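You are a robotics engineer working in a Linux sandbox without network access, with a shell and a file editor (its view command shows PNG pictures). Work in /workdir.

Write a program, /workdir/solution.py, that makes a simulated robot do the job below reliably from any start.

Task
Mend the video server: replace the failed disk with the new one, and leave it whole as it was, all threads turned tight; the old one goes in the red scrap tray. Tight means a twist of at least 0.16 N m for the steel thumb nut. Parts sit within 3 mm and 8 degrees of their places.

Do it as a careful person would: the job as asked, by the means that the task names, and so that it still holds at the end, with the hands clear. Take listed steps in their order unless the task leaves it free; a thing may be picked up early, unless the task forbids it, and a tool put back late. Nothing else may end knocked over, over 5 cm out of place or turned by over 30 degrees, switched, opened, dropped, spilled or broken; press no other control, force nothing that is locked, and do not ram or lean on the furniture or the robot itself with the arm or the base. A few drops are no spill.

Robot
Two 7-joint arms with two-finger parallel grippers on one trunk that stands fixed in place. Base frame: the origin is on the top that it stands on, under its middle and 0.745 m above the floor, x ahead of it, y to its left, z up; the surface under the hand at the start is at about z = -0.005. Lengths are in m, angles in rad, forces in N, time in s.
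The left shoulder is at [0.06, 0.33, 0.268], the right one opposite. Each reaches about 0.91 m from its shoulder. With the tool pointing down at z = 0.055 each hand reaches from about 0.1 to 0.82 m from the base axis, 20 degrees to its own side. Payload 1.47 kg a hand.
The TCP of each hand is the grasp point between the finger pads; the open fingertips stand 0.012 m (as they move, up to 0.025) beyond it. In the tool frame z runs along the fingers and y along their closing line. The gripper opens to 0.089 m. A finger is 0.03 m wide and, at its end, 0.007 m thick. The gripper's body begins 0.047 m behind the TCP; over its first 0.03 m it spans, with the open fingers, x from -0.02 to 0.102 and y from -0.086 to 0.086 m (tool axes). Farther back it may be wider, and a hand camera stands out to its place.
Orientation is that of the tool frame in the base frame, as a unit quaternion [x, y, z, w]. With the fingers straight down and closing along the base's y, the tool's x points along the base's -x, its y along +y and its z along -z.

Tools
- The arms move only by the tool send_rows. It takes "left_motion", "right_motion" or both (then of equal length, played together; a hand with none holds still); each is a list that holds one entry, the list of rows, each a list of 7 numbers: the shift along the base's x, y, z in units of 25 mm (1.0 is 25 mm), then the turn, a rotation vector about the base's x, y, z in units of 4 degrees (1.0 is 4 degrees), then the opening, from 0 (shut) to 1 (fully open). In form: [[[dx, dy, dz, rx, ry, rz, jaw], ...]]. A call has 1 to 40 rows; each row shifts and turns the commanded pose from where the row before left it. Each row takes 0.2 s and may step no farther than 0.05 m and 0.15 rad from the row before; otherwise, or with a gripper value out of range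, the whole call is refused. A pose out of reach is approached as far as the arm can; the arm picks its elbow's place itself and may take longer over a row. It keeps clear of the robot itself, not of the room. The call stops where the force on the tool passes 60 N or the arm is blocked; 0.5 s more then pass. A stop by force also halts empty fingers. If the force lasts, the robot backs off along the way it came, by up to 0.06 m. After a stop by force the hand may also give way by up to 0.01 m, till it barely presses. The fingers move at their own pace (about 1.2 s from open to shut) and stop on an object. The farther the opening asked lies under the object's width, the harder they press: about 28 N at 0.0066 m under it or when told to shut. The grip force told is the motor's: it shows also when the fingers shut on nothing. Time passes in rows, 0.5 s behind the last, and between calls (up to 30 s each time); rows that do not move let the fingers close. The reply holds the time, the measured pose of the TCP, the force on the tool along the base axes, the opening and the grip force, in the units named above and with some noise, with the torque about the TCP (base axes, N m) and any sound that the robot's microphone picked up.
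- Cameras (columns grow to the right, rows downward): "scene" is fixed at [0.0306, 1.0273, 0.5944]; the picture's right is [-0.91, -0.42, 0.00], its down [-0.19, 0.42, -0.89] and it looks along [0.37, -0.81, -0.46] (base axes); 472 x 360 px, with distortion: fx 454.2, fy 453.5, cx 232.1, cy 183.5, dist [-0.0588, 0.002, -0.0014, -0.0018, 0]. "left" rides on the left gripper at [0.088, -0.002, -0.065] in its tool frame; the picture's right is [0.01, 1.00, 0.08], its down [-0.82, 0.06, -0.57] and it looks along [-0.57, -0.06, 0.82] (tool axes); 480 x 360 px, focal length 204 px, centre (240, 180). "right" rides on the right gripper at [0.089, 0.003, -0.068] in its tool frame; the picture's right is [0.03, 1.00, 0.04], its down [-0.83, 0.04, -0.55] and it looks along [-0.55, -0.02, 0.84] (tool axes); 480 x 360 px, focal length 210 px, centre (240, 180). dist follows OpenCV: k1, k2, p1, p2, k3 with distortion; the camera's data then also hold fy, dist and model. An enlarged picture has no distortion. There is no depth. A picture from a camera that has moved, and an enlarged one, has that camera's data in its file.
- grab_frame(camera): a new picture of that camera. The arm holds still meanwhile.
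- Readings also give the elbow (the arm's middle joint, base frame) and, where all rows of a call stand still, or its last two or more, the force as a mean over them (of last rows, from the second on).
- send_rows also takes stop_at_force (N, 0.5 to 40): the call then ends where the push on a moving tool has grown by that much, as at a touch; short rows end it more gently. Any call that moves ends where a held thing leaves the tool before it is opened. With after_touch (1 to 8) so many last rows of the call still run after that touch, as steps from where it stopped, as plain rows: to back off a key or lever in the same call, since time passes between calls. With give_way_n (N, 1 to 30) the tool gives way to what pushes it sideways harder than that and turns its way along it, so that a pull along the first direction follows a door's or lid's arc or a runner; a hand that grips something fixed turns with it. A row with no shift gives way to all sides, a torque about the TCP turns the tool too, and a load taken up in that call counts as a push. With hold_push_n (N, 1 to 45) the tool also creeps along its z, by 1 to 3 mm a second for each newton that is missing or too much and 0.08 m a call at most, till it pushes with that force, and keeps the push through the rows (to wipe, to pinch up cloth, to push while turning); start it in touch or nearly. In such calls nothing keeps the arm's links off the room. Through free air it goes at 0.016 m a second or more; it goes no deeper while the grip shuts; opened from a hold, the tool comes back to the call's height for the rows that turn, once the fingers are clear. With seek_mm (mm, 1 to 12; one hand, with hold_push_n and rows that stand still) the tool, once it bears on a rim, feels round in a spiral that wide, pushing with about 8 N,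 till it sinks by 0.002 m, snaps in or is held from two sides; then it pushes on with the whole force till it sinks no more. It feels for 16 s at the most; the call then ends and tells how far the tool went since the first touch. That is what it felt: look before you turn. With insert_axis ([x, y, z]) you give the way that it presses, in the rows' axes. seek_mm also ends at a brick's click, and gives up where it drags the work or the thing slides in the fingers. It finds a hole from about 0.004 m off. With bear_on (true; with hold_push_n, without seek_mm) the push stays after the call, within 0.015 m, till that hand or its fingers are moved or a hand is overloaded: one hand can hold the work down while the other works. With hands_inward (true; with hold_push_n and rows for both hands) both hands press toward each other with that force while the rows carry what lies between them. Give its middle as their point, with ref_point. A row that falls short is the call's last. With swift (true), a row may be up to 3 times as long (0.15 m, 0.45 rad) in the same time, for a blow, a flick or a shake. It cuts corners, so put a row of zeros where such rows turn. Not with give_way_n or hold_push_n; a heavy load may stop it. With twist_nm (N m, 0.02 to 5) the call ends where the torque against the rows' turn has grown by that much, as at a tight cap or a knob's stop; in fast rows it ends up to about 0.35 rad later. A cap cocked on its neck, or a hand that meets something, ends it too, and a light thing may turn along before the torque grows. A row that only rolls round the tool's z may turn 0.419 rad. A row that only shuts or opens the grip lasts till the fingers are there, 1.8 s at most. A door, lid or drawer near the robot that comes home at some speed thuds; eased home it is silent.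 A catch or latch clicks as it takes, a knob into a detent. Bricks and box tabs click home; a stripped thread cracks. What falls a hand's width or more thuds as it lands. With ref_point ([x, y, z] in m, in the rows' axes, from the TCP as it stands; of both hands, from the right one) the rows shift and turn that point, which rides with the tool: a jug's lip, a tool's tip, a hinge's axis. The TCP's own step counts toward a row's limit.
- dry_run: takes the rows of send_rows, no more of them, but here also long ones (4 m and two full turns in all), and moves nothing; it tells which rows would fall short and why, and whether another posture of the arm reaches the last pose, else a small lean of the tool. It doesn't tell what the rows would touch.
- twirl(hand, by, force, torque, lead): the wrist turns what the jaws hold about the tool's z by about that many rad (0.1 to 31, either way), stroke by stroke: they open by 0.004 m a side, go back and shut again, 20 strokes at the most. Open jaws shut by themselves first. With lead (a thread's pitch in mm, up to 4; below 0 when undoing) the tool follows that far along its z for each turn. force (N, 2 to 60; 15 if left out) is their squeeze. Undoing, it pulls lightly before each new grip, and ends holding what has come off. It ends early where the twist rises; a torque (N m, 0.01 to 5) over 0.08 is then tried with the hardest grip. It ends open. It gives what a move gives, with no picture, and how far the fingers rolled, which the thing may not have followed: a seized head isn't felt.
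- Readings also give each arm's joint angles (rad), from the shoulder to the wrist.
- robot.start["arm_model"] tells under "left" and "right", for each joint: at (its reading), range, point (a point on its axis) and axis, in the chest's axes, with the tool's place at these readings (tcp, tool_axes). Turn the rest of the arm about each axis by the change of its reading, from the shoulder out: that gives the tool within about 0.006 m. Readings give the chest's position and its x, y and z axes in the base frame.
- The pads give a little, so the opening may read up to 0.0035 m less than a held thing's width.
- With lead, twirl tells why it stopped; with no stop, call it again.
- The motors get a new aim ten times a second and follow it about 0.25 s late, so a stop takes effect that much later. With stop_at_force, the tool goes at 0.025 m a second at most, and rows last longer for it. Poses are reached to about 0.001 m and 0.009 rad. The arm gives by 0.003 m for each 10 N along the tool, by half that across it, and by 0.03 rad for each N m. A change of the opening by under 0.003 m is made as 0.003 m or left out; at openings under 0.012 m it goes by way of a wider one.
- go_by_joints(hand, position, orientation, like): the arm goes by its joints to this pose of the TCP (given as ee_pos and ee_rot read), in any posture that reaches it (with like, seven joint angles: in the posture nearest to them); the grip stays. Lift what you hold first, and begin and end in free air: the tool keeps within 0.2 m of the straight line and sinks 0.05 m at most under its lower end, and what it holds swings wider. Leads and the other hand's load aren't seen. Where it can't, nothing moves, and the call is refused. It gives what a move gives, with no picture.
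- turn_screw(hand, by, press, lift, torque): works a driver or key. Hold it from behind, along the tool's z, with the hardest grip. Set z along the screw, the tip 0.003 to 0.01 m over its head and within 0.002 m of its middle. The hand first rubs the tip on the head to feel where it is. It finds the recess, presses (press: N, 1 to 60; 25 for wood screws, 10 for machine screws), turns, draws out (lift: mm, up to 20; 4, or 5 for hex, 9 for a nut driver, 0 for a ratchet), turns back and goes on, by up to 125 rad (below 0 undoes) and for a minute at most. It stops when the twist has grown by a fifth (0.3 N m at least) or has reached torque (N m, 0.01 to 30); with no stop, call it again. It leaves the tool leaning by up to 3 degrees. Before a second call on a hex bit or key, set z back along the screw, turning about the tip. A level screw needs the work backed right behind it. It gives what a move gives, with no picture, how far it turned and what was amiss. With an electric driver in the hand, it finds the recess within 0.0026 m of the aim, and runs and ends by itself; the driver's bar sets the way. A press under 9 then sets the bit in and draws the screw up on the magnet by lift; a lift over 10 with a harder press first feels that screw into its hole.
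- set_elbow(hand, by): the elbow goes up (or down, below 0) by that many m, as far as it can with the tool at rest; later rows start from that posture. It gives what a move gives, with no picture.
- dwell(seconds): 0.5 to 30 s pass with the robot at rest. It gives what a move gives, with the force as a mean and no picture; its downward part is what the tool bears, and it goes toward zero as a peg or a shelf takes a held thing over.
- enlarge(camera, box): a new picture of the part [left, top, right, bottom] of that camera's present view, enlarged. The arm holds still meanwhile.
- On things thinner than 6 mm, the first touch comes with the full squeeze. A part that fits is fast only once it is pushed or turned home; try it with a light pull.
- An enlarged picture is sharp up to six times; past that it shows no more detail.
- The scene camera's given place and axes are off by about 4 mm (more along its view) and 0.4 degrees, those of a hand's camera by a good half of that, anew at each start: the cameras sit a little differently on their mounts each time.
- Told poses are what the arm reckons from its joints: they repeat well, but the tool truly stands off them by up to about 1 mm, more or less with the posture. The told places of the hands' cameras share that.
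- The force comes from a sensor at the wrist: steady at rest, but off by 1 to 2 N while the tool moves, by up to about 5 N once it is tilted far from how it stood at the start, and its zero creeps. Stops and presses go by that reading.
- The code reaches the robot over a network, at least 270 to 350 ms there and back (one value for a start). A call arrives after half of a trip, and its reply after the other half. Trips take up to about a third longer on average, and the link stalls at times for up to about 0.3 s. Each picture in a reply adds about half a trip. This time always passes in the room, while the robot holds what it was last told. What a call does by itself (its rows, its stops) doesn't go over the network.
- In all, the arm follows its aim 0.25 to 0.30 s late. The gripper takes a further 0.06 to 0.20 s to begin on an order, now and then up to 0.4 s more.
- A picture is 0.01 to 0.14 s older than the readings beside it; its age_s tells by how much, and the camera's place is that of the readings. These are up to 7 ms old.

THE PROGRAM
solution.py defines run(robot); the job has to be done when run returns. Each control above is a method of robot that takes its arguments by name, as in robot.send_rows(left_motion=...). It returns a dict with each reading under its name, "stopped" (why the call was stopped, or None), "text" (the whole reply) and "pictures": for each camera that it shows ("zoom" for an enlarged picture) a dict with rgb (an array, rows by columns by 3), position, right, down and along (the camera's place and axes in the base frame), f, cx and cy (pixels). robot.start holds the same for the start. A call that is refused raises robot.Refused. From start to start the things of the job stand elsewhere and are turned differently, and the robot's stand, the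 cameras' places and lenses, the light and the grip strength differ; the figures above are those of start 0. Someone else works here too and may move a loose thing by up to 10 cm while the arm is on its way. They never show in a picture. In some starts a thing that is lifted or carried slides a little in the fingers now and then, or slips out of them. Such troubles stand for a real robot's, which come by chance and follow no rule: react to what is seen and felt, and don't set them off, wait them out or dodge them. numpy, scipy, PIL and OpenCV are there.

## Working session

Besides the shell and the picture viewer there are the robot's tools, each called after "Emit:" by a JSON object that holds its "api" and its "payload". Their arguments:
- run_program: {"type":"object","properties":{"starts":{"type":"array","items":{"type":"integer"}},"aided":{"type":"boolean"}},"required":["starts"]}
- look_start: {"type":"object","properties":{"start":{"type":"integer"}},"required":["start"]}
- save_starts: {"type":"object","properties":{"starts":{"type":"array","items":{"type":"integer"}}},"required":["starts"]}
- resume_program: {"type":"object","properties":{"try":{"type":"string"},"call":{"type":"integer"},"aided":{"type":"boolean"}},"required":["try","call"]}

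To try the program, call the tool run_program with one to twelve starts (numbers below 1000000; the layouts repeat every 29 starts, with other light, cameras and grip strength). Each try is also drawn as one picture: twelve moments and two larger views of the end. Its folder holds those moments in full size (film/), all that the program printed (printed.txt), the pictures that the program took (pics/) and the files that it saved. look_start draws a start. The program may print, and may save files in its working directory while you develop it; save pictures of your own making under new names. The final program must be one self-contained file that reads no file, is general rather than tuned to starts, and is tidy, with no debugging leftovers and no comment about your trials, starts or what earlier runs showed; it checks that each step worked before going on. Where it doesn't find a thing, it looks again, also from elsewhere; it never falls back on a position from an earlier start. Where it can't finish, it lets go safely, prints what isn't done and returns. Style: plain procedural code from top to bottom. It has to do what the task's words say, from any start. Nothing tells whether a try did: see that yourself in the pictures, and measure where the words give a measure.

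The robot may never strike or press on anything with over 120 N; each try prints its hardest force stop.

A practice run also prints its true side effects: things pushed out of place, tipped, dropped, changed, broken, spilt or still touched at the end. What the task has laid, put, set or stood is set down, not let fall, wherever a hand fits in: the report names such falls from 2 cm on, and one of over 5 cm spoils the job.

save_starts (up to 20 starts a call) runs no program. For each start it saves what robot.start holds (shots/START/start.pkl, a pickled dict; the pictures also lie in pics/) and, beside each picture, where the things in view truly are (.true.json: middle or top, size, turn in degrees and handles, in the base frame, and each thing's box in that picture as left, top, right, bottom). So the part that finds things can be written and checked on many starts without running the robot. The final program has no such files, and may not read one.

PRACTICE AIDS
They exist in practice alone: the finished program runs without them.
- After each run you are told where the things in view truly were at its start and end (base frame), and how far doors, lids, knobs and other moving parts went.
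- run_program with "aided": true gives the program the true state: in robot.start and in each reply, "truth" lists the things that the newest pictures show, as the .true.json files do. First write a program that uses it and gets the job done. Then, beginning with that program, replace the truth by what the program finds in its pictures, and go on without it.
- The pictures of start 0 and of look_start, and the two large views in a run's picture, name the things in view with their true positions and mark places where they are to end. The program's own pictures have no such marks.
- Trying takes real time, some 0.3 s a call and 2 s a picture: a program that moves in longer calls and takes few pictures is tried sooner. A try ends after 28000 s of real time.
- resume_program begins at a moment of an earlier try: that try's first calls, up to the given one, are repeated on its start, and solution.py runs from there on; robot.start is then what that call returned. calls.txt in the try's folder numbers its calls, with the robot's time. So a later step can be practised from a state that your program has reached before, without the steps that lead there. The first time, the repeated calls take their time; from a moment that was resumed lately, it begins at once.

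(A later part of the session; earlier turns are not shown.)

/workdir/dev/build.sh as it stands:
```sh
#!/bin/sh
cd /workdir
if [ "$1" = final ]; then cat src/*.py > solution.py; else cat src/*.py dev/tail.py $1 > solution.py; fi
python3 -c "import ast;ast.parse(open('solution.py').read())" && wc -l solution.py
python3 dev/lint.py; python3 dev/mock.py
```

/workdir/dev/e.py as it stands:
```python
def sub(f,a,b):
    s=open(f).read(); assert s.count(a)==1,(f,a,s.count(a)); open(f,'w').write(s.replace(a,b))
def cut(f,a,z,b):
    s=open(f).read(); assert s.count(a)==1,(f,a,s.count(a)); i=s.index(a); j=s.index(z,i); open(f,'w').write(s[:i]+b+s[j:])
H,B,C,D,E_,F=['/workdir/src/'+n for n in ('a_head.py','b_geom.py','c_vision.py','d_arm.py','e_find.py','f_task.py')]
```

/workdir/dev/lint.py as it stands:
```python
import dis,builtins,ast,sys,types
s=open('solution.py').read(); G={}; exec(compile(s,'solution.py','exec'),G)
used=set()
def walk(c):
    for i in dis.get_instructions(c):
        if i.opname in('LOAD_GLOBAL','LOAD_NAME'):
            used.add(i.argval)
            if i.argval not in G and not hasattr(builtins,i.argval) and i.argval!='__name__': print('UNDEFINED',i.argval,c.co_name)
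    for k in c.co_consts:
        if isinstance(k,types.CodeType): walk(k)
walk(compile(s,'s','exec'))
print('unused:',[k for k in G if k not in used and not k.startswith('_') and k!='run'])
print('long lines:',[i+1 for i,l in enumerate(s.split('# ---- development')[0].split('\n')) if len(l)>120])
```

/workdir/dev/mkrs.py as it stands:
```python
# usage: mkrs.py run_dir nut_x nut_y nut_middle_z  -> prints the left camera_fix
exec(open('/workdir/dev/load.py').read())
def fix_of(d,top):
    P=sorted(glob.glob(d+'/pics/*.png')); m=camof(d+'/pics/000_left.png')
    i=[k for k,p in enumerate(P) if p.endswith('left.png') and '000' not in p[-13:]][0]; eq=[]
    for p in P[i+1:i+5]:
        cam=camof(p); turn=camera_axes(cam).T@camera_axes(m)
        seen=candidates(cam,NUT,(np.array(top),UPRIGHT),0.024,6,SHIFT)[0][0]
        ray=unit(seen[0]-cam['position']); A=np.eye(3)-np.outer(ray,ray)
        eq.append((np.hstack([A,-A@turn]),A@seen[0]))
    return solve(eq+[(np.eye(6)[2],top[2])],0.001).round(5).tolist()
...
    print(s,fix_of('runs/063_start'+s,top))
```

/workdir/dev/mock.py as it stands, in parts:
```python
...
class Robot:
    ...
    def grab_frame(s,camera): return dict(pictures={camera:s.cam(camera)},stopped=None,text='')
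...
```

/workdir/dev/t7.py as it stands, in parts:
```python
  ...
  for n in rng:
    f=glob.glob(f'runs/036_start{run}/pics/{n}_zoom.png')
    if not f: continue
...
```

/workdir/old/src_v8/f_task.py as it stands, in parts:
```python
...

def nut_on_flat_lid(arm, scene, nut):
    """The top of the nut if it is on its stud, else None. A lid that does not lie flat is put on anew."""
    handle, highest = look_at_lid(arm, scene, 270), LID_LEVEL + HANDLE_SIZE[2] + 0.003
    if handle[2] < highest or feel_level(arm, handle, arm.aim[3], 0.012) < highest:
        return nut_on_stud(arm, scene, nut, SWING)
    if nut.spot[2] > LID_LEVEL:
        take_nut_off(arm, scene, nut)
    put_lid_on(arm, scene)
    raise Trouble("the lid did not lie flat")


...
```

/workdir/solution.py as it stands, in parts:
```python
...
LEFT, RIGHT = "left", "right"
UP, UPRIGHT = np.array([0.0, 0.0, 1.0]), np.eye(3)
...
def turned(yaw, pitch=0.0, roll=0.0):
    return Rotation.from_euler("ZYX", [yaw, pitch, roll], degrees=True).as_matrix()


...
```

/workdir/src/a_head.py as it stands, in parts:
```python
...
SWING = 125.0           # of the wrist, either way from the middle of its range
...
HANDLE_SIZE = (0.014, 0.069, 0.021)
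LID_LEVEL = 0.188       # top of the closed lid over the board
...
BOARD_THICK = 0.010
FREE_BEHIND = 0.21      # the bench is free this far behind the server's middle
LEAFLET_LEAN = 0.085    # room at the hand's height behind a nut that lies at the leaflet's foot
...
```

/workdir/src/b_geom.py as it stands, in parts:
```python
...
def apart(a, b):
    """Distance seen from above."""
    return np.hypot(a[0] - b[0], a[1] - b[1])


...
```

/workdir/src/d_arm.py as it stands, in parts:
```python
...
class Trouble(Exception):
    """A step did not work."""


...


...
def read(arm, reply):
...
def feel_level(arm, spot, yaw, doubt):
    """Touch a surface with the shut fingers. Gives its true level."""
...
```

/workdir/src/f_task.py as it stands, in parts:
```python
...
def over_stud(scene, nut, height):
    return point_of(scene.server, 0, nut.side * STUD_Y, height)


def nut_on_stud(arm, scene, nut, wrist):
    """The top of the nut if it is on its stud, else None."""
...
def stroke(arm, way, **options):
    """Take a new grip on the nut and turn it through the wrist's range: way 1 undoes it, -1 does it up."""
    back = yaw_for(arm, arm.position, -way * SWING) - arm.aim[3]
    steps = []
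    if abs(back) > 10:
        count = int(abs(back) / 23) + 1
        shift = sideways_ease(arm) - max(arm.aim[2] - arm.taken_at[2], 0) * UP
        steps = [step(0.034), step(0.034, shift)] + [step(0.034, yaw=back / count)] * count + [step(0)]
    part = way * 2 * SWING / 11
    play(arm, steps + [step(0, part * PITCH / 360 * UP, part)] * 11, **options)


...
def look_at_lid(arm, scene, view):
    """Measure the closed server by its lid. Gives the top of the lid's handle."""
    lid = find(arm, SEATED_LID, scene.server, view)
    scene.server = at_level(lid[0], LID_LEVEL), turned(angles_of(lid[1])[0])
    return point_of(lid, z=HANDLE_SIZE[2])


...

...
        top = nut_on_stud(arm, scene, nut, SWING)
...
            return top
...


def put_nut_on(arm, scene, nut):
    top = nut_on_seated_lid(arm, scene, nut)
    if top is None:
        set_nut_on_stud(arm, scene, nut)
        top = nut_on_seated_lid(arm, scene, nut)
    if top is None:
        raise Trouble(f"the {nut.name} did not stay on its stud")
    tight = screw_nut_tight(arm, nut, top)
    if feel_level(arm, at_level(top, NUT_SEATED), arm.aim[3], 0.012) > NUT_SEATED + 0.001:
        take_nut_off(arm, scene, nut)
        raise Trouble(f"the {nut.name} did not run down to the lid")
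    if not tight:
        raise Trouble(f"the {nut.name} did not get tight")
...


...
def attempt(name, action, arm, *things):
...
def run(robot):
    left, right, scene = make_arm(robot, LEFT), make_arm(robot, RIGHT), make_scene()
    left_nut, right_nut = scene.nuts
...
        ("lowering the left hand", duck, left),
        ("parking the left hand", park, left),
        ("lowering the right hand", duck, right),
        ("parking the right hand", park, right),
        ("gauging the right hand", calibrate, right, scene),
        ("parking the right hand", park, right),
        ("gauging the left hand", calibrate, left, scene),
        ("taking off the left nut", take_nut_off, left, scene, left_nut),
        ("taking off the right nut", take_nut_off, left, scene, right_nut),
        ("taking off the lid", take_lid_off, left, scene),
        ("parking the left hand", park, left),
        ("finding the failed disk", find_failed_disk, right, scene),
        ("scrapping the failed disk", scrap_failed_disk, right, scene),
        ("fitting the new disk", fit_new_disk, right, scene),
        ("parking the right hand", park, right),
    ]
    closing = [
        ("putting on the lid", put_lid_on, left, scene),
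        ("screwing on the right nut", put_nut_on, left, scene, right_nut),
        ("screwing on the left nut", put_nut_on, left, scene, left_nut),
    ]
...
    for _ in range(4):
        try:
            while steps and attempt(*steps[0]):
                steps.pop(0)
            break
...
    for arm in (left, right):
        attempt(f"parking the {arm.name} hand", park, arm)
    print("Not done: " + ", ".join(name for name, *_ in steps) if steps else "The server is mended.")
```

```bash
cd /workdir && diff -r src old/src_v8 && python3 - <<'E'
exec(open('dev/e.py').read())
sub(H,"BOARD_THICK = 0.010\n","LID_OFF = 0.0026        # a hole of the lid may look this far off its stud\nBOARD_THICK = 0.010\n")
sub(D,'''    """A step did not work."""
''','''    """A step did not work."""


class LidAstray(Exception):
    """The lid has to be put on anew."""
''')
cut(F,"def nut_on_flat_lid(","def put_nut_on(",'''def nut_on_seated_lid(arm, scene, nut):
    """Check that the lid lies flat and in its place. Gives the top of the nut if it is on its stud, else None."""
    highest = LID_LEVEL + HANDLE_SIZE[2] + 0.003
    for view in (270, 90):
        handle = look_at_lid(arm, scene, view)
        if handle[2] > highest and feel_level(arm, handle, arm.aim[3], 0.012) > highest:
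            raise LidAstray("the lid does not lie flat")
        top = nut_on_stud(arm, scene, nut, SWING)
        if top is None or apart(top, over_stud(scene, nut, 0)) < LID_OFF:
            return top
    raise LidAstray("the lid has shifted")


''')
s=open(F).read().replace("nut_on_flat_lid","nut_on_seated_lid"); open(F,'w').write(s)
sub(F,'''        raise Trouble(f"the {nut.name} did not get tight")
''','''        raise Trouble(f"the {nut.name} did not get tight")
    nut_on_seated_lid(arm, scene, nut)
''')
sub(F,"    steps = [\n        (\"lowering the left hand\"","    swapping = [\n        (\"lowering the left hand\"")
sub(F,'''        ("parking the right hand", park, right),
        ("putting on the lid"''','''        ("parking the right hand", park, right),
    ]
    closing = [
        ("putting on the lid"''')
sub(F,'''    while steps and attempt(*steps[0]):
        steps.pop(0)
''','''    steps = swapping + closing
    for _ in range(4):
        try:
            while steps and attempt(*steps[0]):
                steps.pop(0)
            break
        except LidAstray as fault:
            print(f"{steps[0][0]}: {fault}")
            steps = [(f"taking off the {nut.name}", take_nut_off, left, scene, nut)
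                     for nut in scene.nuts if nut.spot[2] > LID_LEVEL] + closing
''')
E
sed -i 's/^for s,top in .*/for s,top in (("2056",(.383,.187,.2112)),):/; s/036_start/063_start/' dev/mkrs.py && python3 dev/mkrs.py; tail -42 src/f_task.py
```

```text
2056 [0.38323, 0.18727, 0.2112, -0.0019, -0.00102, -0.00213]
            print(f"{name}: {trouble}")
    return False


def run(robot):
    left, right, scene = make_arm(robot, LEFT), make_arm(robot, RIGHT), make_scene()
    left_nut, right_nut = scene.nuts
    swapping = [
        ("lowering the left hand", duck, left),
        ("parking the left hand", park, left),
        ("lowering the right hand", duck, right),
        ("parking the right hand", park, right),
        ("gauging the right hand", calibrate, right, scene),
        ("parking the right hand", park, right),
        ("gauging the left hand", calibrate, left, scene),
        ("taking off the left nut", take_nut_off, left, scene, left_nut),
        ("taking off the right nut", take_nut_off, left, scene, right_nut),
        ("taking off the lid", take_lid_off, left, scene),
        ("parking the left hand", park, left),
        ("finding the failed disk", find_failed_disk, right, scene),
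        ("scrapping the failed disk", scrap_failed_disk, right, scene),
        ("fitting the new disk", fit_new_disk, right, scene),
        ("parking the right hand", park, right),
    ]
    closing = [
        ("putting on the lid", put_lid_on, left, scene),
        ("screwing on the right nut", put_nut_on, left, scene, right_nut),
        ("screwing on the left nut", put_nut_on, left, scene, left_nut),
    ]
    steps = swapping + closing
    for _ in range(4):
        try:
            while steps and attempt(*steps[0]):
                steps.pop(0)
            break
        except LidAstray as fault:
            print(f"{steps[0][0]}: {fault}")
            steps = [(f"taking off the {nut.name}", take_nut_off, left, scene, nut)
                     for nut in scene.nuts if nut.spot[2] > LID_LEVEL] + closing
    for arm in (left, right):
        attempt(f"parking the {arm.name} hand", park, arm)
    print("Not done: " + ", ".join(name for name, *_ in steps) if steps else "The server is mended.")
```

```bash
cd /workdir && grep -c LidAstray src/f_task.py && cat > dev/rs3.py <<'E'
_whole = _run
def _run(robot):
    start = dict(robot.start, pictures={h: robot.grab_frame(camera=h)["pictures"][h] for h in (LEFT, RIGHT)})
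    robot.__dict__["start"] = start
    global make_arm, make_scene, attempt
    real_arm, real_scene, real_attempt, on = make_arm, make_scene, attempt, []
    def make_arm(robot, name):
        arm = real_arm(robot, name)
        arm.board = 0.0072
        if name == LEFT: arm.camera_fix, arm.jaw = np.array([-0.0019, -0.00102, -0.00213]), 0
        read(arm, start); arm.aim = arm.place.copy()
        return arm
    def make_scene():
        scene = real_scene()
        scene.server = np.array([0.376, 0.094, LID_LEVEL]), turned(-4)
        scene.lid.spot = scene.server[0] + 0.027 * UP
        scene.nuts[0].spot, scene.nuts[1].spot = np.array([0.407, 0.288, 0.026]), np.array([0.369, 0.0, 0.219])
        scene.failed.spot = np.array([0.341, -0.23, 0.178])
        return scene
    def attempt(name, *a):
        if name == "screwing on the right nut": on.append(1)
        return real_attempt(name, *a) if on else True
    _whole(robot)
E
sh dev/build.sh; cat src/*.py dev/tail.py dev/rs3.py > solution.py
```

```text
3
1347 solution.py
unused: []
long lines: []
mock: 304 calls 640s: The server is mended.
mock faults ok
```

Emit:
{"api": "resume_program", "payload": {"try": "063_start2056", "call": 389}}

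```text
start 2056: the program ran to its end; ended at 1260 s after 130 calls; force stops 0; side effects: none; picture: runs/069_start2056/film.png
truly, at the start (base frame, m): server lid middle [0.376, 0.094, 0.205], turned -94.0 degrees; new disk middle [0.342, -0.087, 0.092], turned 85.0 degrees; steel thumb nut middle [0.383, 0.187, 0.203], turned -94.0 degrees; steel thumb nut middle [0.37, 0.0, 0.203], turned -94.0 degrees; red scrap tray top [0.341, -0.23, 0.012], turned 87.0 degrees; video server middle [0.376, 0.094, 0.107], turned -94.0 degrees; red scrap tray middle [0.341, -0.23, 0.025], turned 87.0 degrees; grey kitting board middle [0.36, 0.102, 0.023], turned -95.0 degrees
truly, at the end (base frame, m): server lid middle [0.381, 0.094, 0.204], turned -94.0 degrees; steel thumb nut middle [0.407, 0.288, 0.016], turned -138.0 degrees; steel thumb nut middle [0.351, 0.289, 0.015], turned 162.0 degrees; failed disk middle [0.341, -0.23, 0.096], turned -93.0 degrees; red scrap tray top [0.341, -0.23, 0.012], turned 87.0 degrees; red scrap tray middle [0.341, -0.23, 0.025], turned 87.0 degrees; teal t-shirt middle [0.487, -0.518, 0.042], its own corners (two of the hem, then the upper outer ends) [[0.474, -0.646, 0.003], [0.465, -0.504, 0.003], [0.603, -0.628, 0.002], [0.419, -0.587, 0.002]], the middle of its top edge [0.531, -0.389, 0.006], 13% lying open; grey tote middle [0.507, -0.519, 0.039], turned -5.0 degrees; server leaflet middle [0.672, 0.405, 0.13], turned -96.0 degrees
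screwing on the right nut: the lid has shifted
putting on the lid: the lid is stuck
putting on the lid: the lid is stuck
putting on the lid: the lid is stuck
putting on the lid: the lid is stuck
putting on the lid: the lid is stuck
putting on the lid: the lid is stuck
putting on the lid: the lid is stuck
putting on the lid: the lid is stuck
Not done: putting on the lid, screwing on the right nut, screwing on the left nut
```

```bash
cd /workdir && grep -E "lifts_free|R look_at|R nut_on|set_jaw<grasp" runs/069_start2056/log.txt | sed 's/ E([^)]*) J([^)]*)//' | cut -c1-170 | head -20
```

```text
  5  980 R look_at_lid (380.2,93.9,209.6)
 10  987 R nut_on_stud (369.1,-0.2,203.3)
 13  994 R look_at_lid (380.8,93.9,209.0)
 18 1003 R nut_on_stud (369.2,-0.3,203.5)
 21 1010 R look_at_lid (380.7,93.9,208.8)
 25 1017 R nut_on_stud (369.4,-0.1,203.3)
 28 1024 M l set_jaw<grasp (369.6,-0.1,216.9) (8.7,0.1,0.0) F(-0.8,1.4,2.2) T-0.06 w23.5 
 38 1086 M l lifts_free<unscrew_nut (369.1,0.4,218.3) (258.2,0.2,-0.1) F(-0.9,0.2,1.5) T0.00 w23.5 STOP 3 
 41 1097 M l lifts_free<unscrew_nut (369.0,0.0,230.2) (258.2,0.2,-0.0) F(-0.6,0.6,0.9) T-0.01 w23.2 
 56 1137 M l set_jaw<grasp (379.7,83.8,214.3) (86.1,-0.2,0.2) F(-3.2,0.4,1.3) T-0.07 w14.0 
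 57 1138 M l lifts_free<pick_up_lid (379.7,83.8,214.3) (86.1,-0.1,0.2) F(-3.0,0.9,1.4) T-0.10 w14.0 STOP 5 
 66 1153 M l set_jaw<grasp (380.0,84.0,215.2) (86.0,0.2,-0.0) F(-1.7,0.3,1.5) T-0.03 w14.0 
 67 1155 M l lifts_free<pick_up_lid (380.0,84.0,215.2) (86.0,0.2,-0.0) F(-1.5,0.1,1.5) T-0.03 w14.0 STOP 5 
 75 1168 M l set_jaw<grasp (380.0,84.1,215.2) (86.1,0.1,0.2) F(-0.4,0.1,1.6) T-0.06 w14.0 
 76 1170 M l lifts_free<pick_up_lid (379.9,84.1,215.2) (86.0,0.1,0.1) F(-0.3,0.2,1.6) T-0.08 w14.0 STOP 5 
 84 1182 M l set_jaw<grasp (380.0,84.3,215.3) (86.1,0.0,0.0) F(-2.3,0.5,1.7) T-0.07 w14.0 
 85 1184 M l lifts_free<pick_up_lid (380.0,84.3,215.3) (86.1,0.0,0.0) F(-1.1,0.0,1.7) T-0.08 w14.0 STOP 5 
 93 1197 M l set_jaw<grasp (379.9,84.3,214.6) (86.0,0.0,0.2) F(-1.6,0.3,1.8) T-0.04 w14.0 
 94 1199 M l lifts_free<pick_up_lid (379.9,84.3,214.6) (86.0,0.0,0.0) F(-1.9,0.8,2.2) T-0.05 w14.0 STOP 4 
102 1212 M l set_jaw<grasp (379.9,84.2,214.6) (86.2,0.1,0.2) F(-1.9,0.6,1.7) T-0.10 w14.0 
```

```bash
cd /workdir && ls src dev runs | head -150 && wc -l src/*.py && cat dev/build.sh && cat dev/rs3.py && cat dev/tail.py
```

```text
dev:
aided1.py
base.py
build.sh
d.py
e.py
elb.py
f.sh
l.sh
lidstat.py
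lidtrack.py
lint.py
load.py
m.py
mkrs.py
mock.py
mont.py
n.py
n2.py
n3.py
n4.py
n5.py
ov.py
ov_left0.png
ov_left1.png
ov_left2.png
ov_right0.png
ov_right1.png
ov_right2.png
ov_scene0.png
ov_scene1.png
ov_scene2.png
peek.py
rs.py
rs2.py
rs3.py
s.png
sheet.py
shelf.py
sl.sh
t1.py
t2.py
t3.py
t4.py
t5.py
t6.py
t7.py
tail.py
u.py
v.py
w.py
x1.py
x10.py
x2.py
x3.py
x4.py
x5.py
x6.py
x7.py
x8.py
x9.py
xs.py
y.py

runs:
002_start1
004_start0
005_start0
006_start0
007_start0
008_start0
009_start0
010_start0
011_start0
012_start1
012_start2
012_start3
014_start4
014_start5
014_start6
014_start7
015_start6
016_start6
017_start0
017_start10
017_start11
017_start12
017_start13
017_start14
017_start15
017_start4
017_start5
017_start7
017_start8
017_start9
018_start0
018_start11
018_start7
019_start10
019_start12
019_start13
019_start14
019_start15
019_start16
019_start17
019_start18
019_start4
019_start5
019_start8
019_start9
020_start13
020_start16
020_start18
021_start11
021_start13
021_start18
021_start7
022_start19
022_start20
022_start21
022_start22
022_start23
022_start24
023_start11
023_start13
023_start18
023_start21
023_start25
023_start7
024_start1
024_start19
024_start2
024_start22
024_start24
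024_start26
024_start27
024_start28
024_start3
024_start40
025_start29
025_start30
025_start31
025_start32
025_start33
025_start34
025_start35
025_start36
025_start37
025_start38
025_start39
   73 src/a_head.py
   50 src/b_geom.py
  226 src/c_vision.py
  271 src/d_arm.py
  199 src/e_find.py
  461 src/f_task.py
 1280 total
#!/bin/sh
cd /workdir
if [ "$1" = final ]; then cat src/*.py > solution.py; else cat src/*.py dev/tail.py $1 > solution.py; fi
python3 -c "import ast;ast.parse(open('solution.py').read())" && wc -l solution.py
python3 dev/lint.py; python3 dev/mock.py
_whole = _run
def _run(robot):
    start = dict(robot.start, pictures={h: robot.grab_frame(camera=h)["pictures"][h] for h in (LEFT, RIGHT)})
    robot.__dict__["start"] = start
    global make_arm, make_scene, attempt
    real_arm, real_scene, real_attempt, on = make_arm, make_scene, attempt, []
    def make_arm(robot, name):
        arm = real_arm(robot, name)
        arm.board = 0.0072
        if name == LEFT: arm.camera_fix, arm.jaw = np.array([-0.0019, -0.00102, -0.00213]), 0
        read(arm, start); arm.aim = arm.place.copy()
        return arm
    def make_scene():
        scene = real_scene()
        scene.server = np.array([0.376, 0.094, LID_LEVEL]), turned(-4)
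        scene.lid.spot = scene.server[0] + 0.027 * UP
        scene.nuts[0].spot, scene.nuts[1].spot = np.array([0.407, 0.288, 0.026]), np.array([0.369, 0.0, 0.219])
        scene.failed.spot = np.array([0.341, -0.23, 0.178])
        return scene
    def attempt(name, *a):
        if name == "screwing on the right nut": on.append(1)
        return real_attempt(name, *a) if on else True
    _whole(robot)


# ---- development logging
import warnings as _w; _w.simplefilter("ignore")
import sys as _sys, time as _time, traceback as _tb
_LOG = open("log.txt", "w"); _ST = {"t": 0, "n": 0, "truth": []}
def _log(*a):
    print(f"{_ST['n']:3d} {_ST['t']:4.0f}", *a, file=_LOG, flush=True)
def _mm(v): return "(" + ",".join(f"{1000*x:.1f}" for x in v) + ")"
def _f1(v, n=1): return "(" + ",".join(f"{x:.{n}f}" for x in v) + ")"
def _chain():
    f = _sys._getframe(2); out = []
    while f and f.f_code.co_name != "run":
        n = f.f_code.co_name
        if not n.startswith(("_", "<")) and n not in ("play",): out.append(n)
        f = f.f_back
    return out
class _Spy:
    def __init__(s, r): s._r = r
    def __getattr__(s, k):
        v = getattr(s._r, k)
        if k in ("start", "Refused") or not callable(v): return v
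        def _call(**kw):
            r = v(**kw); _ST["n"] += 1
            if "time_s" in r: _ST["t"] = r["time_s"]
            if r.get("truth") and k in ("grab_frame", "enlarge"):
                _ST["truth"] = r["truth"]
                for t in r["truth"]:
                    if "centre" in t and t["name"] in ("video server", "server lid", "new disk", "failed disk", "steel thumb nut"):
                        _log("  TRUTH", t["name"], t["centre"], t.get("yaw"), t.get("tilt"))
            return r
        return _call
_read = read
def read(arm, reply):
    _read(arm, reply)
    ex = [l[:400 if "passed its limit" in l else 90] for l in reply["text"].split("\n") if not l.startswith(("chest", "right_", "left_", "time", "stops so")) and "joints allow" not in l]
    ex = ["STOP" + e.split("row")[1][:3] if "changed by as much" in e else e for e in ex]
    _log("M", arm.name[0], "<".join(_chain()[:2]), _mm(arm.position), _f1(arm.place[3:]), "F" + _f1(arm.force), f"T{reply[arm.name+'_ft_torque'][2]:.2f} w{1000*arm.width:.1f}", "E" + _f1(reply[arm.name+'_elbow'], 3), "J" + _f1(reply[arm.name+'_joint angles'], 2), "|".join(ex) if _ST["n"] else "")
_match = match
def match(cam, model, centre, *a, **k):
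    t = _time.process_time(); found = _match(cam, model, centre, *a, **k)
    p = found[0][0]
    _log("V", getattr(model, "__name__", "partial"), _mm(p[0]), "d" + _mm(p[0] - centre), _f1(angles_of(p[1])), _f1([f[1] for f in found], 2), f"{_time.process_time()-t:.1f}s")
    return found
def _spy(name):
    fn = globals()[name]
    def _wrapped(*a, **k):
        out = fn(*a, **k)
        if name == "calibrate": _log("R calibrate", a[0].name, _mm(a[0].camera_fix), f"board {1000*a[0].board:.1f}")
        elif name == "sight_loose_nut": _log("R", name, _mm(out[0][0]), f"tilt {tilt_of(out[0][1]):.0f} to {heading(out[0][1][:,2]):.0f} s {out[1]:.2f}")
        elif name == "stances_at_nut": _log("R", name, len(out), [_f1(o, 3) for o in out[:3]])
        elif isinstance(out, tuple) and len(out) == 2 and getattr(out[1], "shape", 0) == (3, 3): _log("R", name, _mm(out[0]), _f1(angles_of(out[1])), f"tilt {tilt_of(out[1]):.0f} to {heading(out[1][:,2]):.0f}")
        elif isinstance(out, float): _log("R", name, f"{out:.4f}")
        elif isinstance(out, np.ndarray): _log("R", name, _mm(out))
        else: _log("R", name, out)
        return out
    globals()[name] = _wrapped
for _n in ("calibrate", "feel_level", "tray_in", "tab_colour", "sight_loose_nut", "nut_on_stud", "stances_at_nut", "in_reach", "held_nut", "look_at_lid"): _spy(_n)
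def _init(self, *a):
    Exception.__init__(self, *a); _log("X TROUBLE", *a)
Trouble.__init__ = _init
_run = run
def run(robot):
    try:
        _run(_Spy(robot))
    except Exception:
        _log("X CRASH", _tb.format_exc()); print("CRASH", _tb.format_exc()[-100:])
```

```bash
cd /workdir && cat src/a_head.py src/d_arm.py
```

```text
"""Replace the failed disk of the video server.

The left hand works the two thumb nuts and the lid, the right hand swaps the disks.
Parts are found by fitting their edges to the hand cameras' pictures, levels by touch.
Every step begins by looking at how things are, so one that went wrong can be done again.
Lengths are in m, angles in degrees, forces in N. A pose is (position, rotation matrix).
"""
from functools import partial
from types import SimpleNamespace

import cv2
import numpy as np
from scipy.spatial.transform import Rotation

LEFT, RIGHT = "left", "right"
UP, UPRIGHT = np.array([0.0, 0.0, 1.0]), np.eye(3)
TRIES = 8

# Robot
SHOULDER = {LEFT: np.array([0.06, 0.33, 0.268]), RIGHT: np.array([0.06, -0.33, 0.268])}
TOOL_DOWN = np.diag([-1.0, 1.0, -1.0])
JAW_OPEN = 0.089
TIP = 0.0245            # fingertips beyond the TCP, jaws less than half open
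SWING = 125.0           # of the wrist, either way from the middle of its range
SWING_LIMIT = 155.0
ELBOW_OUT = 0.10        # beyond its shoulder; from there it is raised, to keep it off the walls
MOST_BACK, MOST_AHEAD = -25.0, 70.0     # pitch of a hand near the bench: toward its camera, and away from it
TABLE = -0.005          # in the base frame, until the true level is felt
NEAREST = 0.335         # x from which a hand works freely in front of its shoulder
HAND_OUTLINE = [(x, y, 0.095) for x in (-0.11, -0.03, 0.05) for y in (-0.07, 0.0, 0.07)]
FINGER_OUTLINE = [(x, y, -0.005) for x in np.linspace(-0.015, 0.015, 5) for y in (-0.028, -0.018, 0.018, 0.028)]

# Server: x runs from its front to its back, y along its studs
LID_SIZE = (0.135, 0.212, 0.003)
HANDLE_SIZE = (0.014, 0.069, 0.021)
LID_LEVEL = 0.188       # top of the closed lid over the board
LID_OFF = 0.0026        # a hole of the lid may look this far off its stud
BOARD_THICK = 0.010
FREE_BEHIND = 0.21      # the bench is free this far behind the server's middle
LEAFLET_LEAN = 0.085    # room at the hand's height behind a nut that lies at the leaflet's foot
STUD_Y = 0.094
STUD_HIGH = 0.011       # over the closed lid
BAY_Y = (0.054, 0.018, -0.018, -0.054)
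DISK_SUNK = 0.0285      # top face of a seated disk under the top of the closed lid
TRAY_FLOOR, TRAY_RIM = 0.004, 0.034

# Disk: its arrow points along -x
DISK_SIZE = (0.104, 0.026, 0.147)
TAB_SIZE = (0.039, 0.012, 0.022)
ARROW = [(-0.0458, 0.0, 0.0), (-0.0312, -0.0073, 0.0), (-0.0312, 0.0073, 0.0)]
RED, BLUE = 1, -1       # the tabs of a failed and of a sound disk

# Thumb nut: a knurled wheel on a narrower collar
NUT_RADIUS, NUT_HIGH, WHEEL_HIGH = 0.0118, 0.016, 0.011
BORE_RADIUS, COLLAR_RADIUS = 0.00335, 0.007
PITCH = 0.001
THREAD = 0.006          # travel from the start of the thread to the seat
NUT_SEATED = LID_LEVEL + NUT_HIGH
TIGHT = 0.16            # N m
NUT_TILTS = (0, 45, 90, 180)    # at which it can come to rest

# Heights of the TCP; levels count from the top of the board under the server
NUT_GRIP = 0.0095       # over a nut's top, to carry it
NUT_TWIST = 0.014       # and to turn it
LID_GRIP = 0.027        # over the lid's top
DISK_GRIP = 0.027       # over a disk's top face
CLEAR = 0.255           # passes over the closed server
OVERLOOK = 0.365        # gives the hand's camera a wide view
HIGH = 0.39             # passes over the open server with a disk

# Freedoms of a fit, as rows of (shift, spin)
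SLIDE, SHIFT, FREE = np.eye(6)[:2], np.eye(6)[:3], np.eye(6)
SLIDE_SPIN, SHIFT_SPIN = np.eye(6)[[0, 1, 5]], np.eye(6)[[0, 1, 2, 5]]


# ---------------------------------------------------------------- arms
# An arm's turn is that of its hand: x away from the camera, y the closing line, z toward the wrist.
# Its aim (commanded) and its place (measured) are (x, y, z, yaw, pitch, roll).
# A thing that it holds keeps, as its spot, where the TCP had it last.

class Trouble(Exception):
    """A step did not work."""


class LidAstray(Exception):
    """The lid has to be put on anew."""


def make_arm(robot, name):
    arm = SimpleNamespace(robot=robot, name=name, side=1 if name == LEFT else -1, jaw=JAW_OPEN, holds=None,
                          board=TABLE + BOARD_THICK, camera_fix=np.zeros(3))
    read(arm, robot.start)
    arm.aim = arm.place.copy()
    cam = robot.start["pictures"][name]
    arm.mount = dict(cam, position=(cam["position"] - arm.board * UP - arm.position) @ arm.turn,
                     **{axis: cam[axis] @ arm.turn for axis in ("right", "down", "along")})
    return arm


def read(arm, reply):
    arm.position = reply[arm.name + "_ee_pos"] - arm.board * UP
    arm.turn = Rotation.from_quat(reply[arm.name + "_ee_rot"]).as_matrix() @ TOOL_DOWN
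    arm.place = np.r_[arm.position, angles_of(arm.turn)]
    yaw = yaw_for(arm, arm.position, arm.side * np.degrees(reply[arm.name + "_joint angles"][6]))
    arm.place[3] = yaw + wrap(arm.place[3] - yaw)
    arm.force = np.array(reply[arm.name + "_wrist_force"])
    arm.width = reply[arm.name + "_grip_width"]
    arm.elbow_out = arm.side * (reply[arm.name + "_elbow"] - SHOULDER[arm.name])[1]
    arm.stopped, arm.text = reply["stopped"], reply["text"]


def yaw_for(arm, spot, wrist):
    """The hand's yaw at a spot with the wrist so far from the middle of its range."""
    return heading(spot - SHOULDER[arm.name]) + 180 + wrist


def wrist_angle(arm, spot, yaw):
    return wrap(yaw - yaw_for(arm, spot, 0))


def easy_yaw(arm, spot, yaw):
    return yaw_for(arm, spot, np.clip(wrist_angle(arm, spot, yaw), -SWING, SWING))


def step(jaw, shift=(0, 0, 0), yaw=0):
    return [*shift, yaw, 0, 0, jaw]


def rows_through(aims, jaws):
    turns = Rotation.from_euler("ZYX", aims[:, 3:], degrees=True)
    spins = (turns[1:] * turns[:-1].inv()).as_rotvec(degrees=True)
    return np.c_[np.diff(aims[:, :3].round(4), axis=0) / 0.025, spins / 4, jaws / JAW_OPEN]


def aim_at(arm, position, angles):
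    """The aim for a pose, with the yaw counted the way round that the wrist's range allows."""
    return np.r_[position, yaw_for(arm, position, wrist_angle(arm, position, angles[0])), angles[1:]]


def in_reach(arm, position, angles):
    """Tells, without moving, whether the hand can go over a spot and down to it."""
    over, goal = aim_at(arm, at_level(position, CLEAR), angles), aim_at(arm, position, angles)
    aims = np.vstack([np.linspace(arm.aim, over, 10, endpoint=False), np.linspace(over, goal, 6)])
    rows = rows_through(aims, np.full(len(aims) - 1, arm.jaw))
    return "every row is in reach" in arm.robot.dry_run(**{arm.name + "_motion": [rows.tolist()]})["text"]


def play(arm, steps, **options):
    """Run steps of 0.2 s, each a change of the aim and an opening of the jaws."""
    steps = np.array(steps, float)
    aims = np.cumsum(np.vstack([arm.aim, steps[:, :6]]), axis=0)
    rows = rows_through(aims, steps[:, 6])
    for part in np.array_split(rows, np.ceil(len(rows) / 40)):
        read(arm, arm.robot.send_rows(**{arm.name + "_motion": [part.tolist()]}, **options))
        if arm.stopped:
            break
    cut_short = steps[:, :6].any(axis=0) & bool(arm.stopped)
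    arm.aim, arm.jaw = np.where(cut_short, arm.place, aims[-1]), steps[-1, 6]
    if arm.holds:
        arm.holds.spot = arm.position
        if arm.width < 0.005 or "left the tool" in arm.text:
            lost, arm.holds = arm.holds, None
            raise Trouble(f"the {lost.name} slipped out of the fingers")


def move(arm, position, angles=None, jaw=None, speed=0.2):
    """Go straight to a pose through free air."""
    goal = np.r_[position, arm.aim[3:]] if angles is None else aim_at(arm, position, angles)
    stride, before = 0.2 * (min(speed, 0.12) if arm.holds else speed), arm.force
    for _ in range(3):
        change = goal - arm.aim
        count = int(max(np.linalg.norm(change[:3]) / stride, np.abs(change[3:]).sum() / 8)) + 1
        play(arm, [[*change / count, arm.jaw if jaw is None else jaw]] * count)
        error = arm.place - arm.aim
        astray = np.abs(error) > (0.0015, 0.0015, 0.0015, 1.5, 1.5, 1.5)
        arm.aim += np.where(astray, error, 0.2 * error * (1, 1, 1, 1, 0, 0))
        if not (astray.any() or arm.stopped):
            return
        if arm.stopped or np.linalg.norm(arm.force - before) > 10:
            break
    raise Trouble(f"the {arm.name} hand did not get where it was sent")


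def set_jaw(arm, jaw):
    play(arm, [step(jaw)])


def raise_elbow(arm):
    read(arm, arm.robot.set_elbow(hand=arm.name, by=0.15))


def rise(arm, level):
    if level > arm.aim[2] + 0.002:
        move(arm, at_level(arm.aim, level), speed=0.15)


def lower(arm, level, beyond=0.0, force=5.0):
    """Go down to a level, and slowly at most so far beyond it. Tells whether the hand met something."""
    way = max(arm.aim[2] - level + beyond, 0.001)
    slow = min(way, beyond + 0.004)
    steps = []
    for length, most in ((way - slow, 0.02), (slow, 0.0015)):
        count = int(np.ceil(length / most))
        steps += [step(arm.jaw, -length / count * UP) for _ in range(count)]
    play(arm, steps, stop_at_force=force)
    return bool(arm.stopped)


def move_far(arm, position, angles, jaw):
    """Go a long way in legs, and draw the elbow in where it has swung out."""
    goal = aim_at(arm, position, angles)
    count = int(max(apart(goal, arm.aim) / 0.15, abs(goal[3] - arm.aim[3]) / 90)) + 1
    for leg in np.linspace(arm.aim, goal, count + 1)[1:]:
        if arm.elbow_out > ELBOW_OUT:
            raise_elbow(arm)
        move(arm, leg[:3], leg[3:], jaw)


def travel(arm, position, yaw, jaw=None, lean=(0, 0)):
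    """Go to a spot, over the top of the server if it is not close by, and feel the way down to it."""
    far = apart(position, arm.position) > 0.03 or abs(wrap(yaw - arm.aim[3])) > 20
    if far:
        rise(arm, CLEAR)
    level = min(arm.aim[2], CLEAR)
    sinks = position[2] < level - 0.003
    go = move_far if far else move
    go(arm, at_level(position, level) if sinks else position, (yaw, *lean), jaw)
    if jaw is not None and abs(arm.width - jaw) > 0.002:
        set_jaw(arm, jaw)
    if sinks and lower(arm, position[2]) and arm.position[2] > position[2] + 0.003:
        raise Trouble(f"the {arm.name} hand met something on its way down")


def land(arm, level, doubt, force=4.0):
    """Go down until the hand or its load bears lightly. Tells whether the TCP is then within doubt of the level."""
    if not lower(arm, level + doubt, 2 * doubt + 0.0005 * force + 0.003, force):
        return False
    play(arm, [step(arm.jaw, -0.0015 * UP)])
    return abs(arm.position[2] - level) < doubt


def feel_level(arm, spot, yaw, doubt):
    """Touch a surface with the shut fingers. Gives its true level."""
    above = spot + (TIP + doubt + 0.008) * UP
    travel(arm, above, yaw, 0)
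    if not land(arm, spot[2] + TIP, doubt, force=3.0):
        raise Trouble("the fingers did not feel a surface where it should be")
    felt = arm.position[2] - TIP
    rise(arm, felt + 0.045)
    return felt


def grasp(arm, thing, spot, yaw, lean=(0, 0), slack=0.002):
    travel(arm, spot, yaw, thing.opening, lean)
    arm.tare, arm.taken_at = arm.force, arm.aim.copy()
    set_jaw(arm, 0)
    if abs(arm.width - thing.width) > slack:
        set_jaw(arm, thing.opening)
        raise Trouble(f"the fingers did not close on the {thing.name}")
    arm.holds = thing


def let_go(arm):
    thing, arm.holds = arm.holds, None
    set_jaw(arm, thing.opening)


def set_down(arm, spot, yaw, lean=(0, 0)):
    travel(arm, at_level(spot, max(arm.aim[2], CLEAR)), yaw, lean=lean)
    if not land(arm, spot[2], 0.02):
        raise Trouble(f"the {arm.holds.name} did not come to stand where it should")
    let_go(arm)


def lifts_free(arm, height, force):
    count = round(height / 0.0015)
    play(arm, [step(0, height / count * turned(*arm.aim[3:])[:, 2])] * count, stop_at_force=force)
    return not arm.stopped


def sideways_ease(arm):
    """The shift that takes most of the sideways push off the hand."""
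    return 0.0002 * at_level(arm.force - arm.tare, 0)


def load_on(arm):
    return abs(arm.force[2] - arm.tare[2])


def strain(arm, way, limit, sound):
    """Pull (way 1) or push (way -1) straight, harder and harder. Tells whether the thing gave before the limit."""
    start = arm.position[2]
    for _ in range(16):
        play(arm, [step(0, sideways_ease(arm) + way * 0.003 * UP)])
        moved = abs(arm.position[2] - start) > 0.008
        gave = sound in arm.text or (moved and load_on(arm) < 17)
        if gave or moved or load_on(arm) > limit:
            break
    if way < 0 or not gave:
        play(arm, [step(0, (arm.position - arm.aim[:3]) / 3)] * 3)
    return gave


def as_gripped(arm, seen, way):
    """The pads centre and square a flat handle, so a look is trusted only for its slide and tilt between them."""
    x, _, z = (seen[0] - arm.position) @ arm.turn
    pitch = angles_of(arm.turn.T @ seen[1] @ turned(way))[1]
    return arm.position + arm.turn @ (x, 0, z), arm.turn @ turned(0, pitch) @ turned(-way)


def bring(arm, held, goal):
    """Move the hand so that the thing now at the pose held comes to the pose goal."""
    swing = goal[1] @ held[1].T
    move(arm, goal[0] + swing @ (arm.position - held[0]), angles_of(swing @ arm.turn), speed=0.05)


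def back_off(arm):
    """Put what the hand holds back where it was taken, and lift the hand clear."""
    if arm.holds and apart(arm.position, arm.taken_at) > 0.01:
        rise(arm, arm.holds.carried_at)
        move(arm, at_level(arm.taken_at, arm.aim[2]), arm.taken_at[3:])
    if arm.holds:
        lower(arm, arm.taken_at[2], force=8.0)
        let_go(arm)
    rise(arm, CLEAR)


def picture(arm, centre=None, radius=np.inf):
    """A picture from the hand's camera, enlarged to the ball about centre if that is given."""
    size = np.array(arm.mount["rgb"].shape[1::-1])
    local = np.zeros(3) if centre is None else (centre - arm.position) @ arm.turn - arm.camera_fix
    depth = max((local - arm.mount["position"]) @ arm.mount["along"], 1e-3)
    share = max(2 * arm.mount["f"] * radius / depth / size[1], 1 / 6)
    if share < 0.9:
        half = share * size / 2
        middle = np.clip(project(arm.mount, local), half, size - half)
        box = [int(round(value)) for value in (*(middle - half), *(middle + half))]
        cam = arm.robot.enlarge(camera=arm.name, box=box)["pictures"]["zoom"]
    else:
        cam = arm.robot.grab_frame(camera=arm.name)["pictures"][arm.name]
    # The hand settles a little after a move; the camera's place tells where it is now.
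    arm.turn = camera_axes(cam).T @ camera_axes(arm.mount)
    arm.position = cam["position"] - arm.board * UP - arm.turn @ arm.mount["position"]
    return dict(cam, position=cam["position"] + arm.turn @ arm.camera_fix - arm.board * UP)
```

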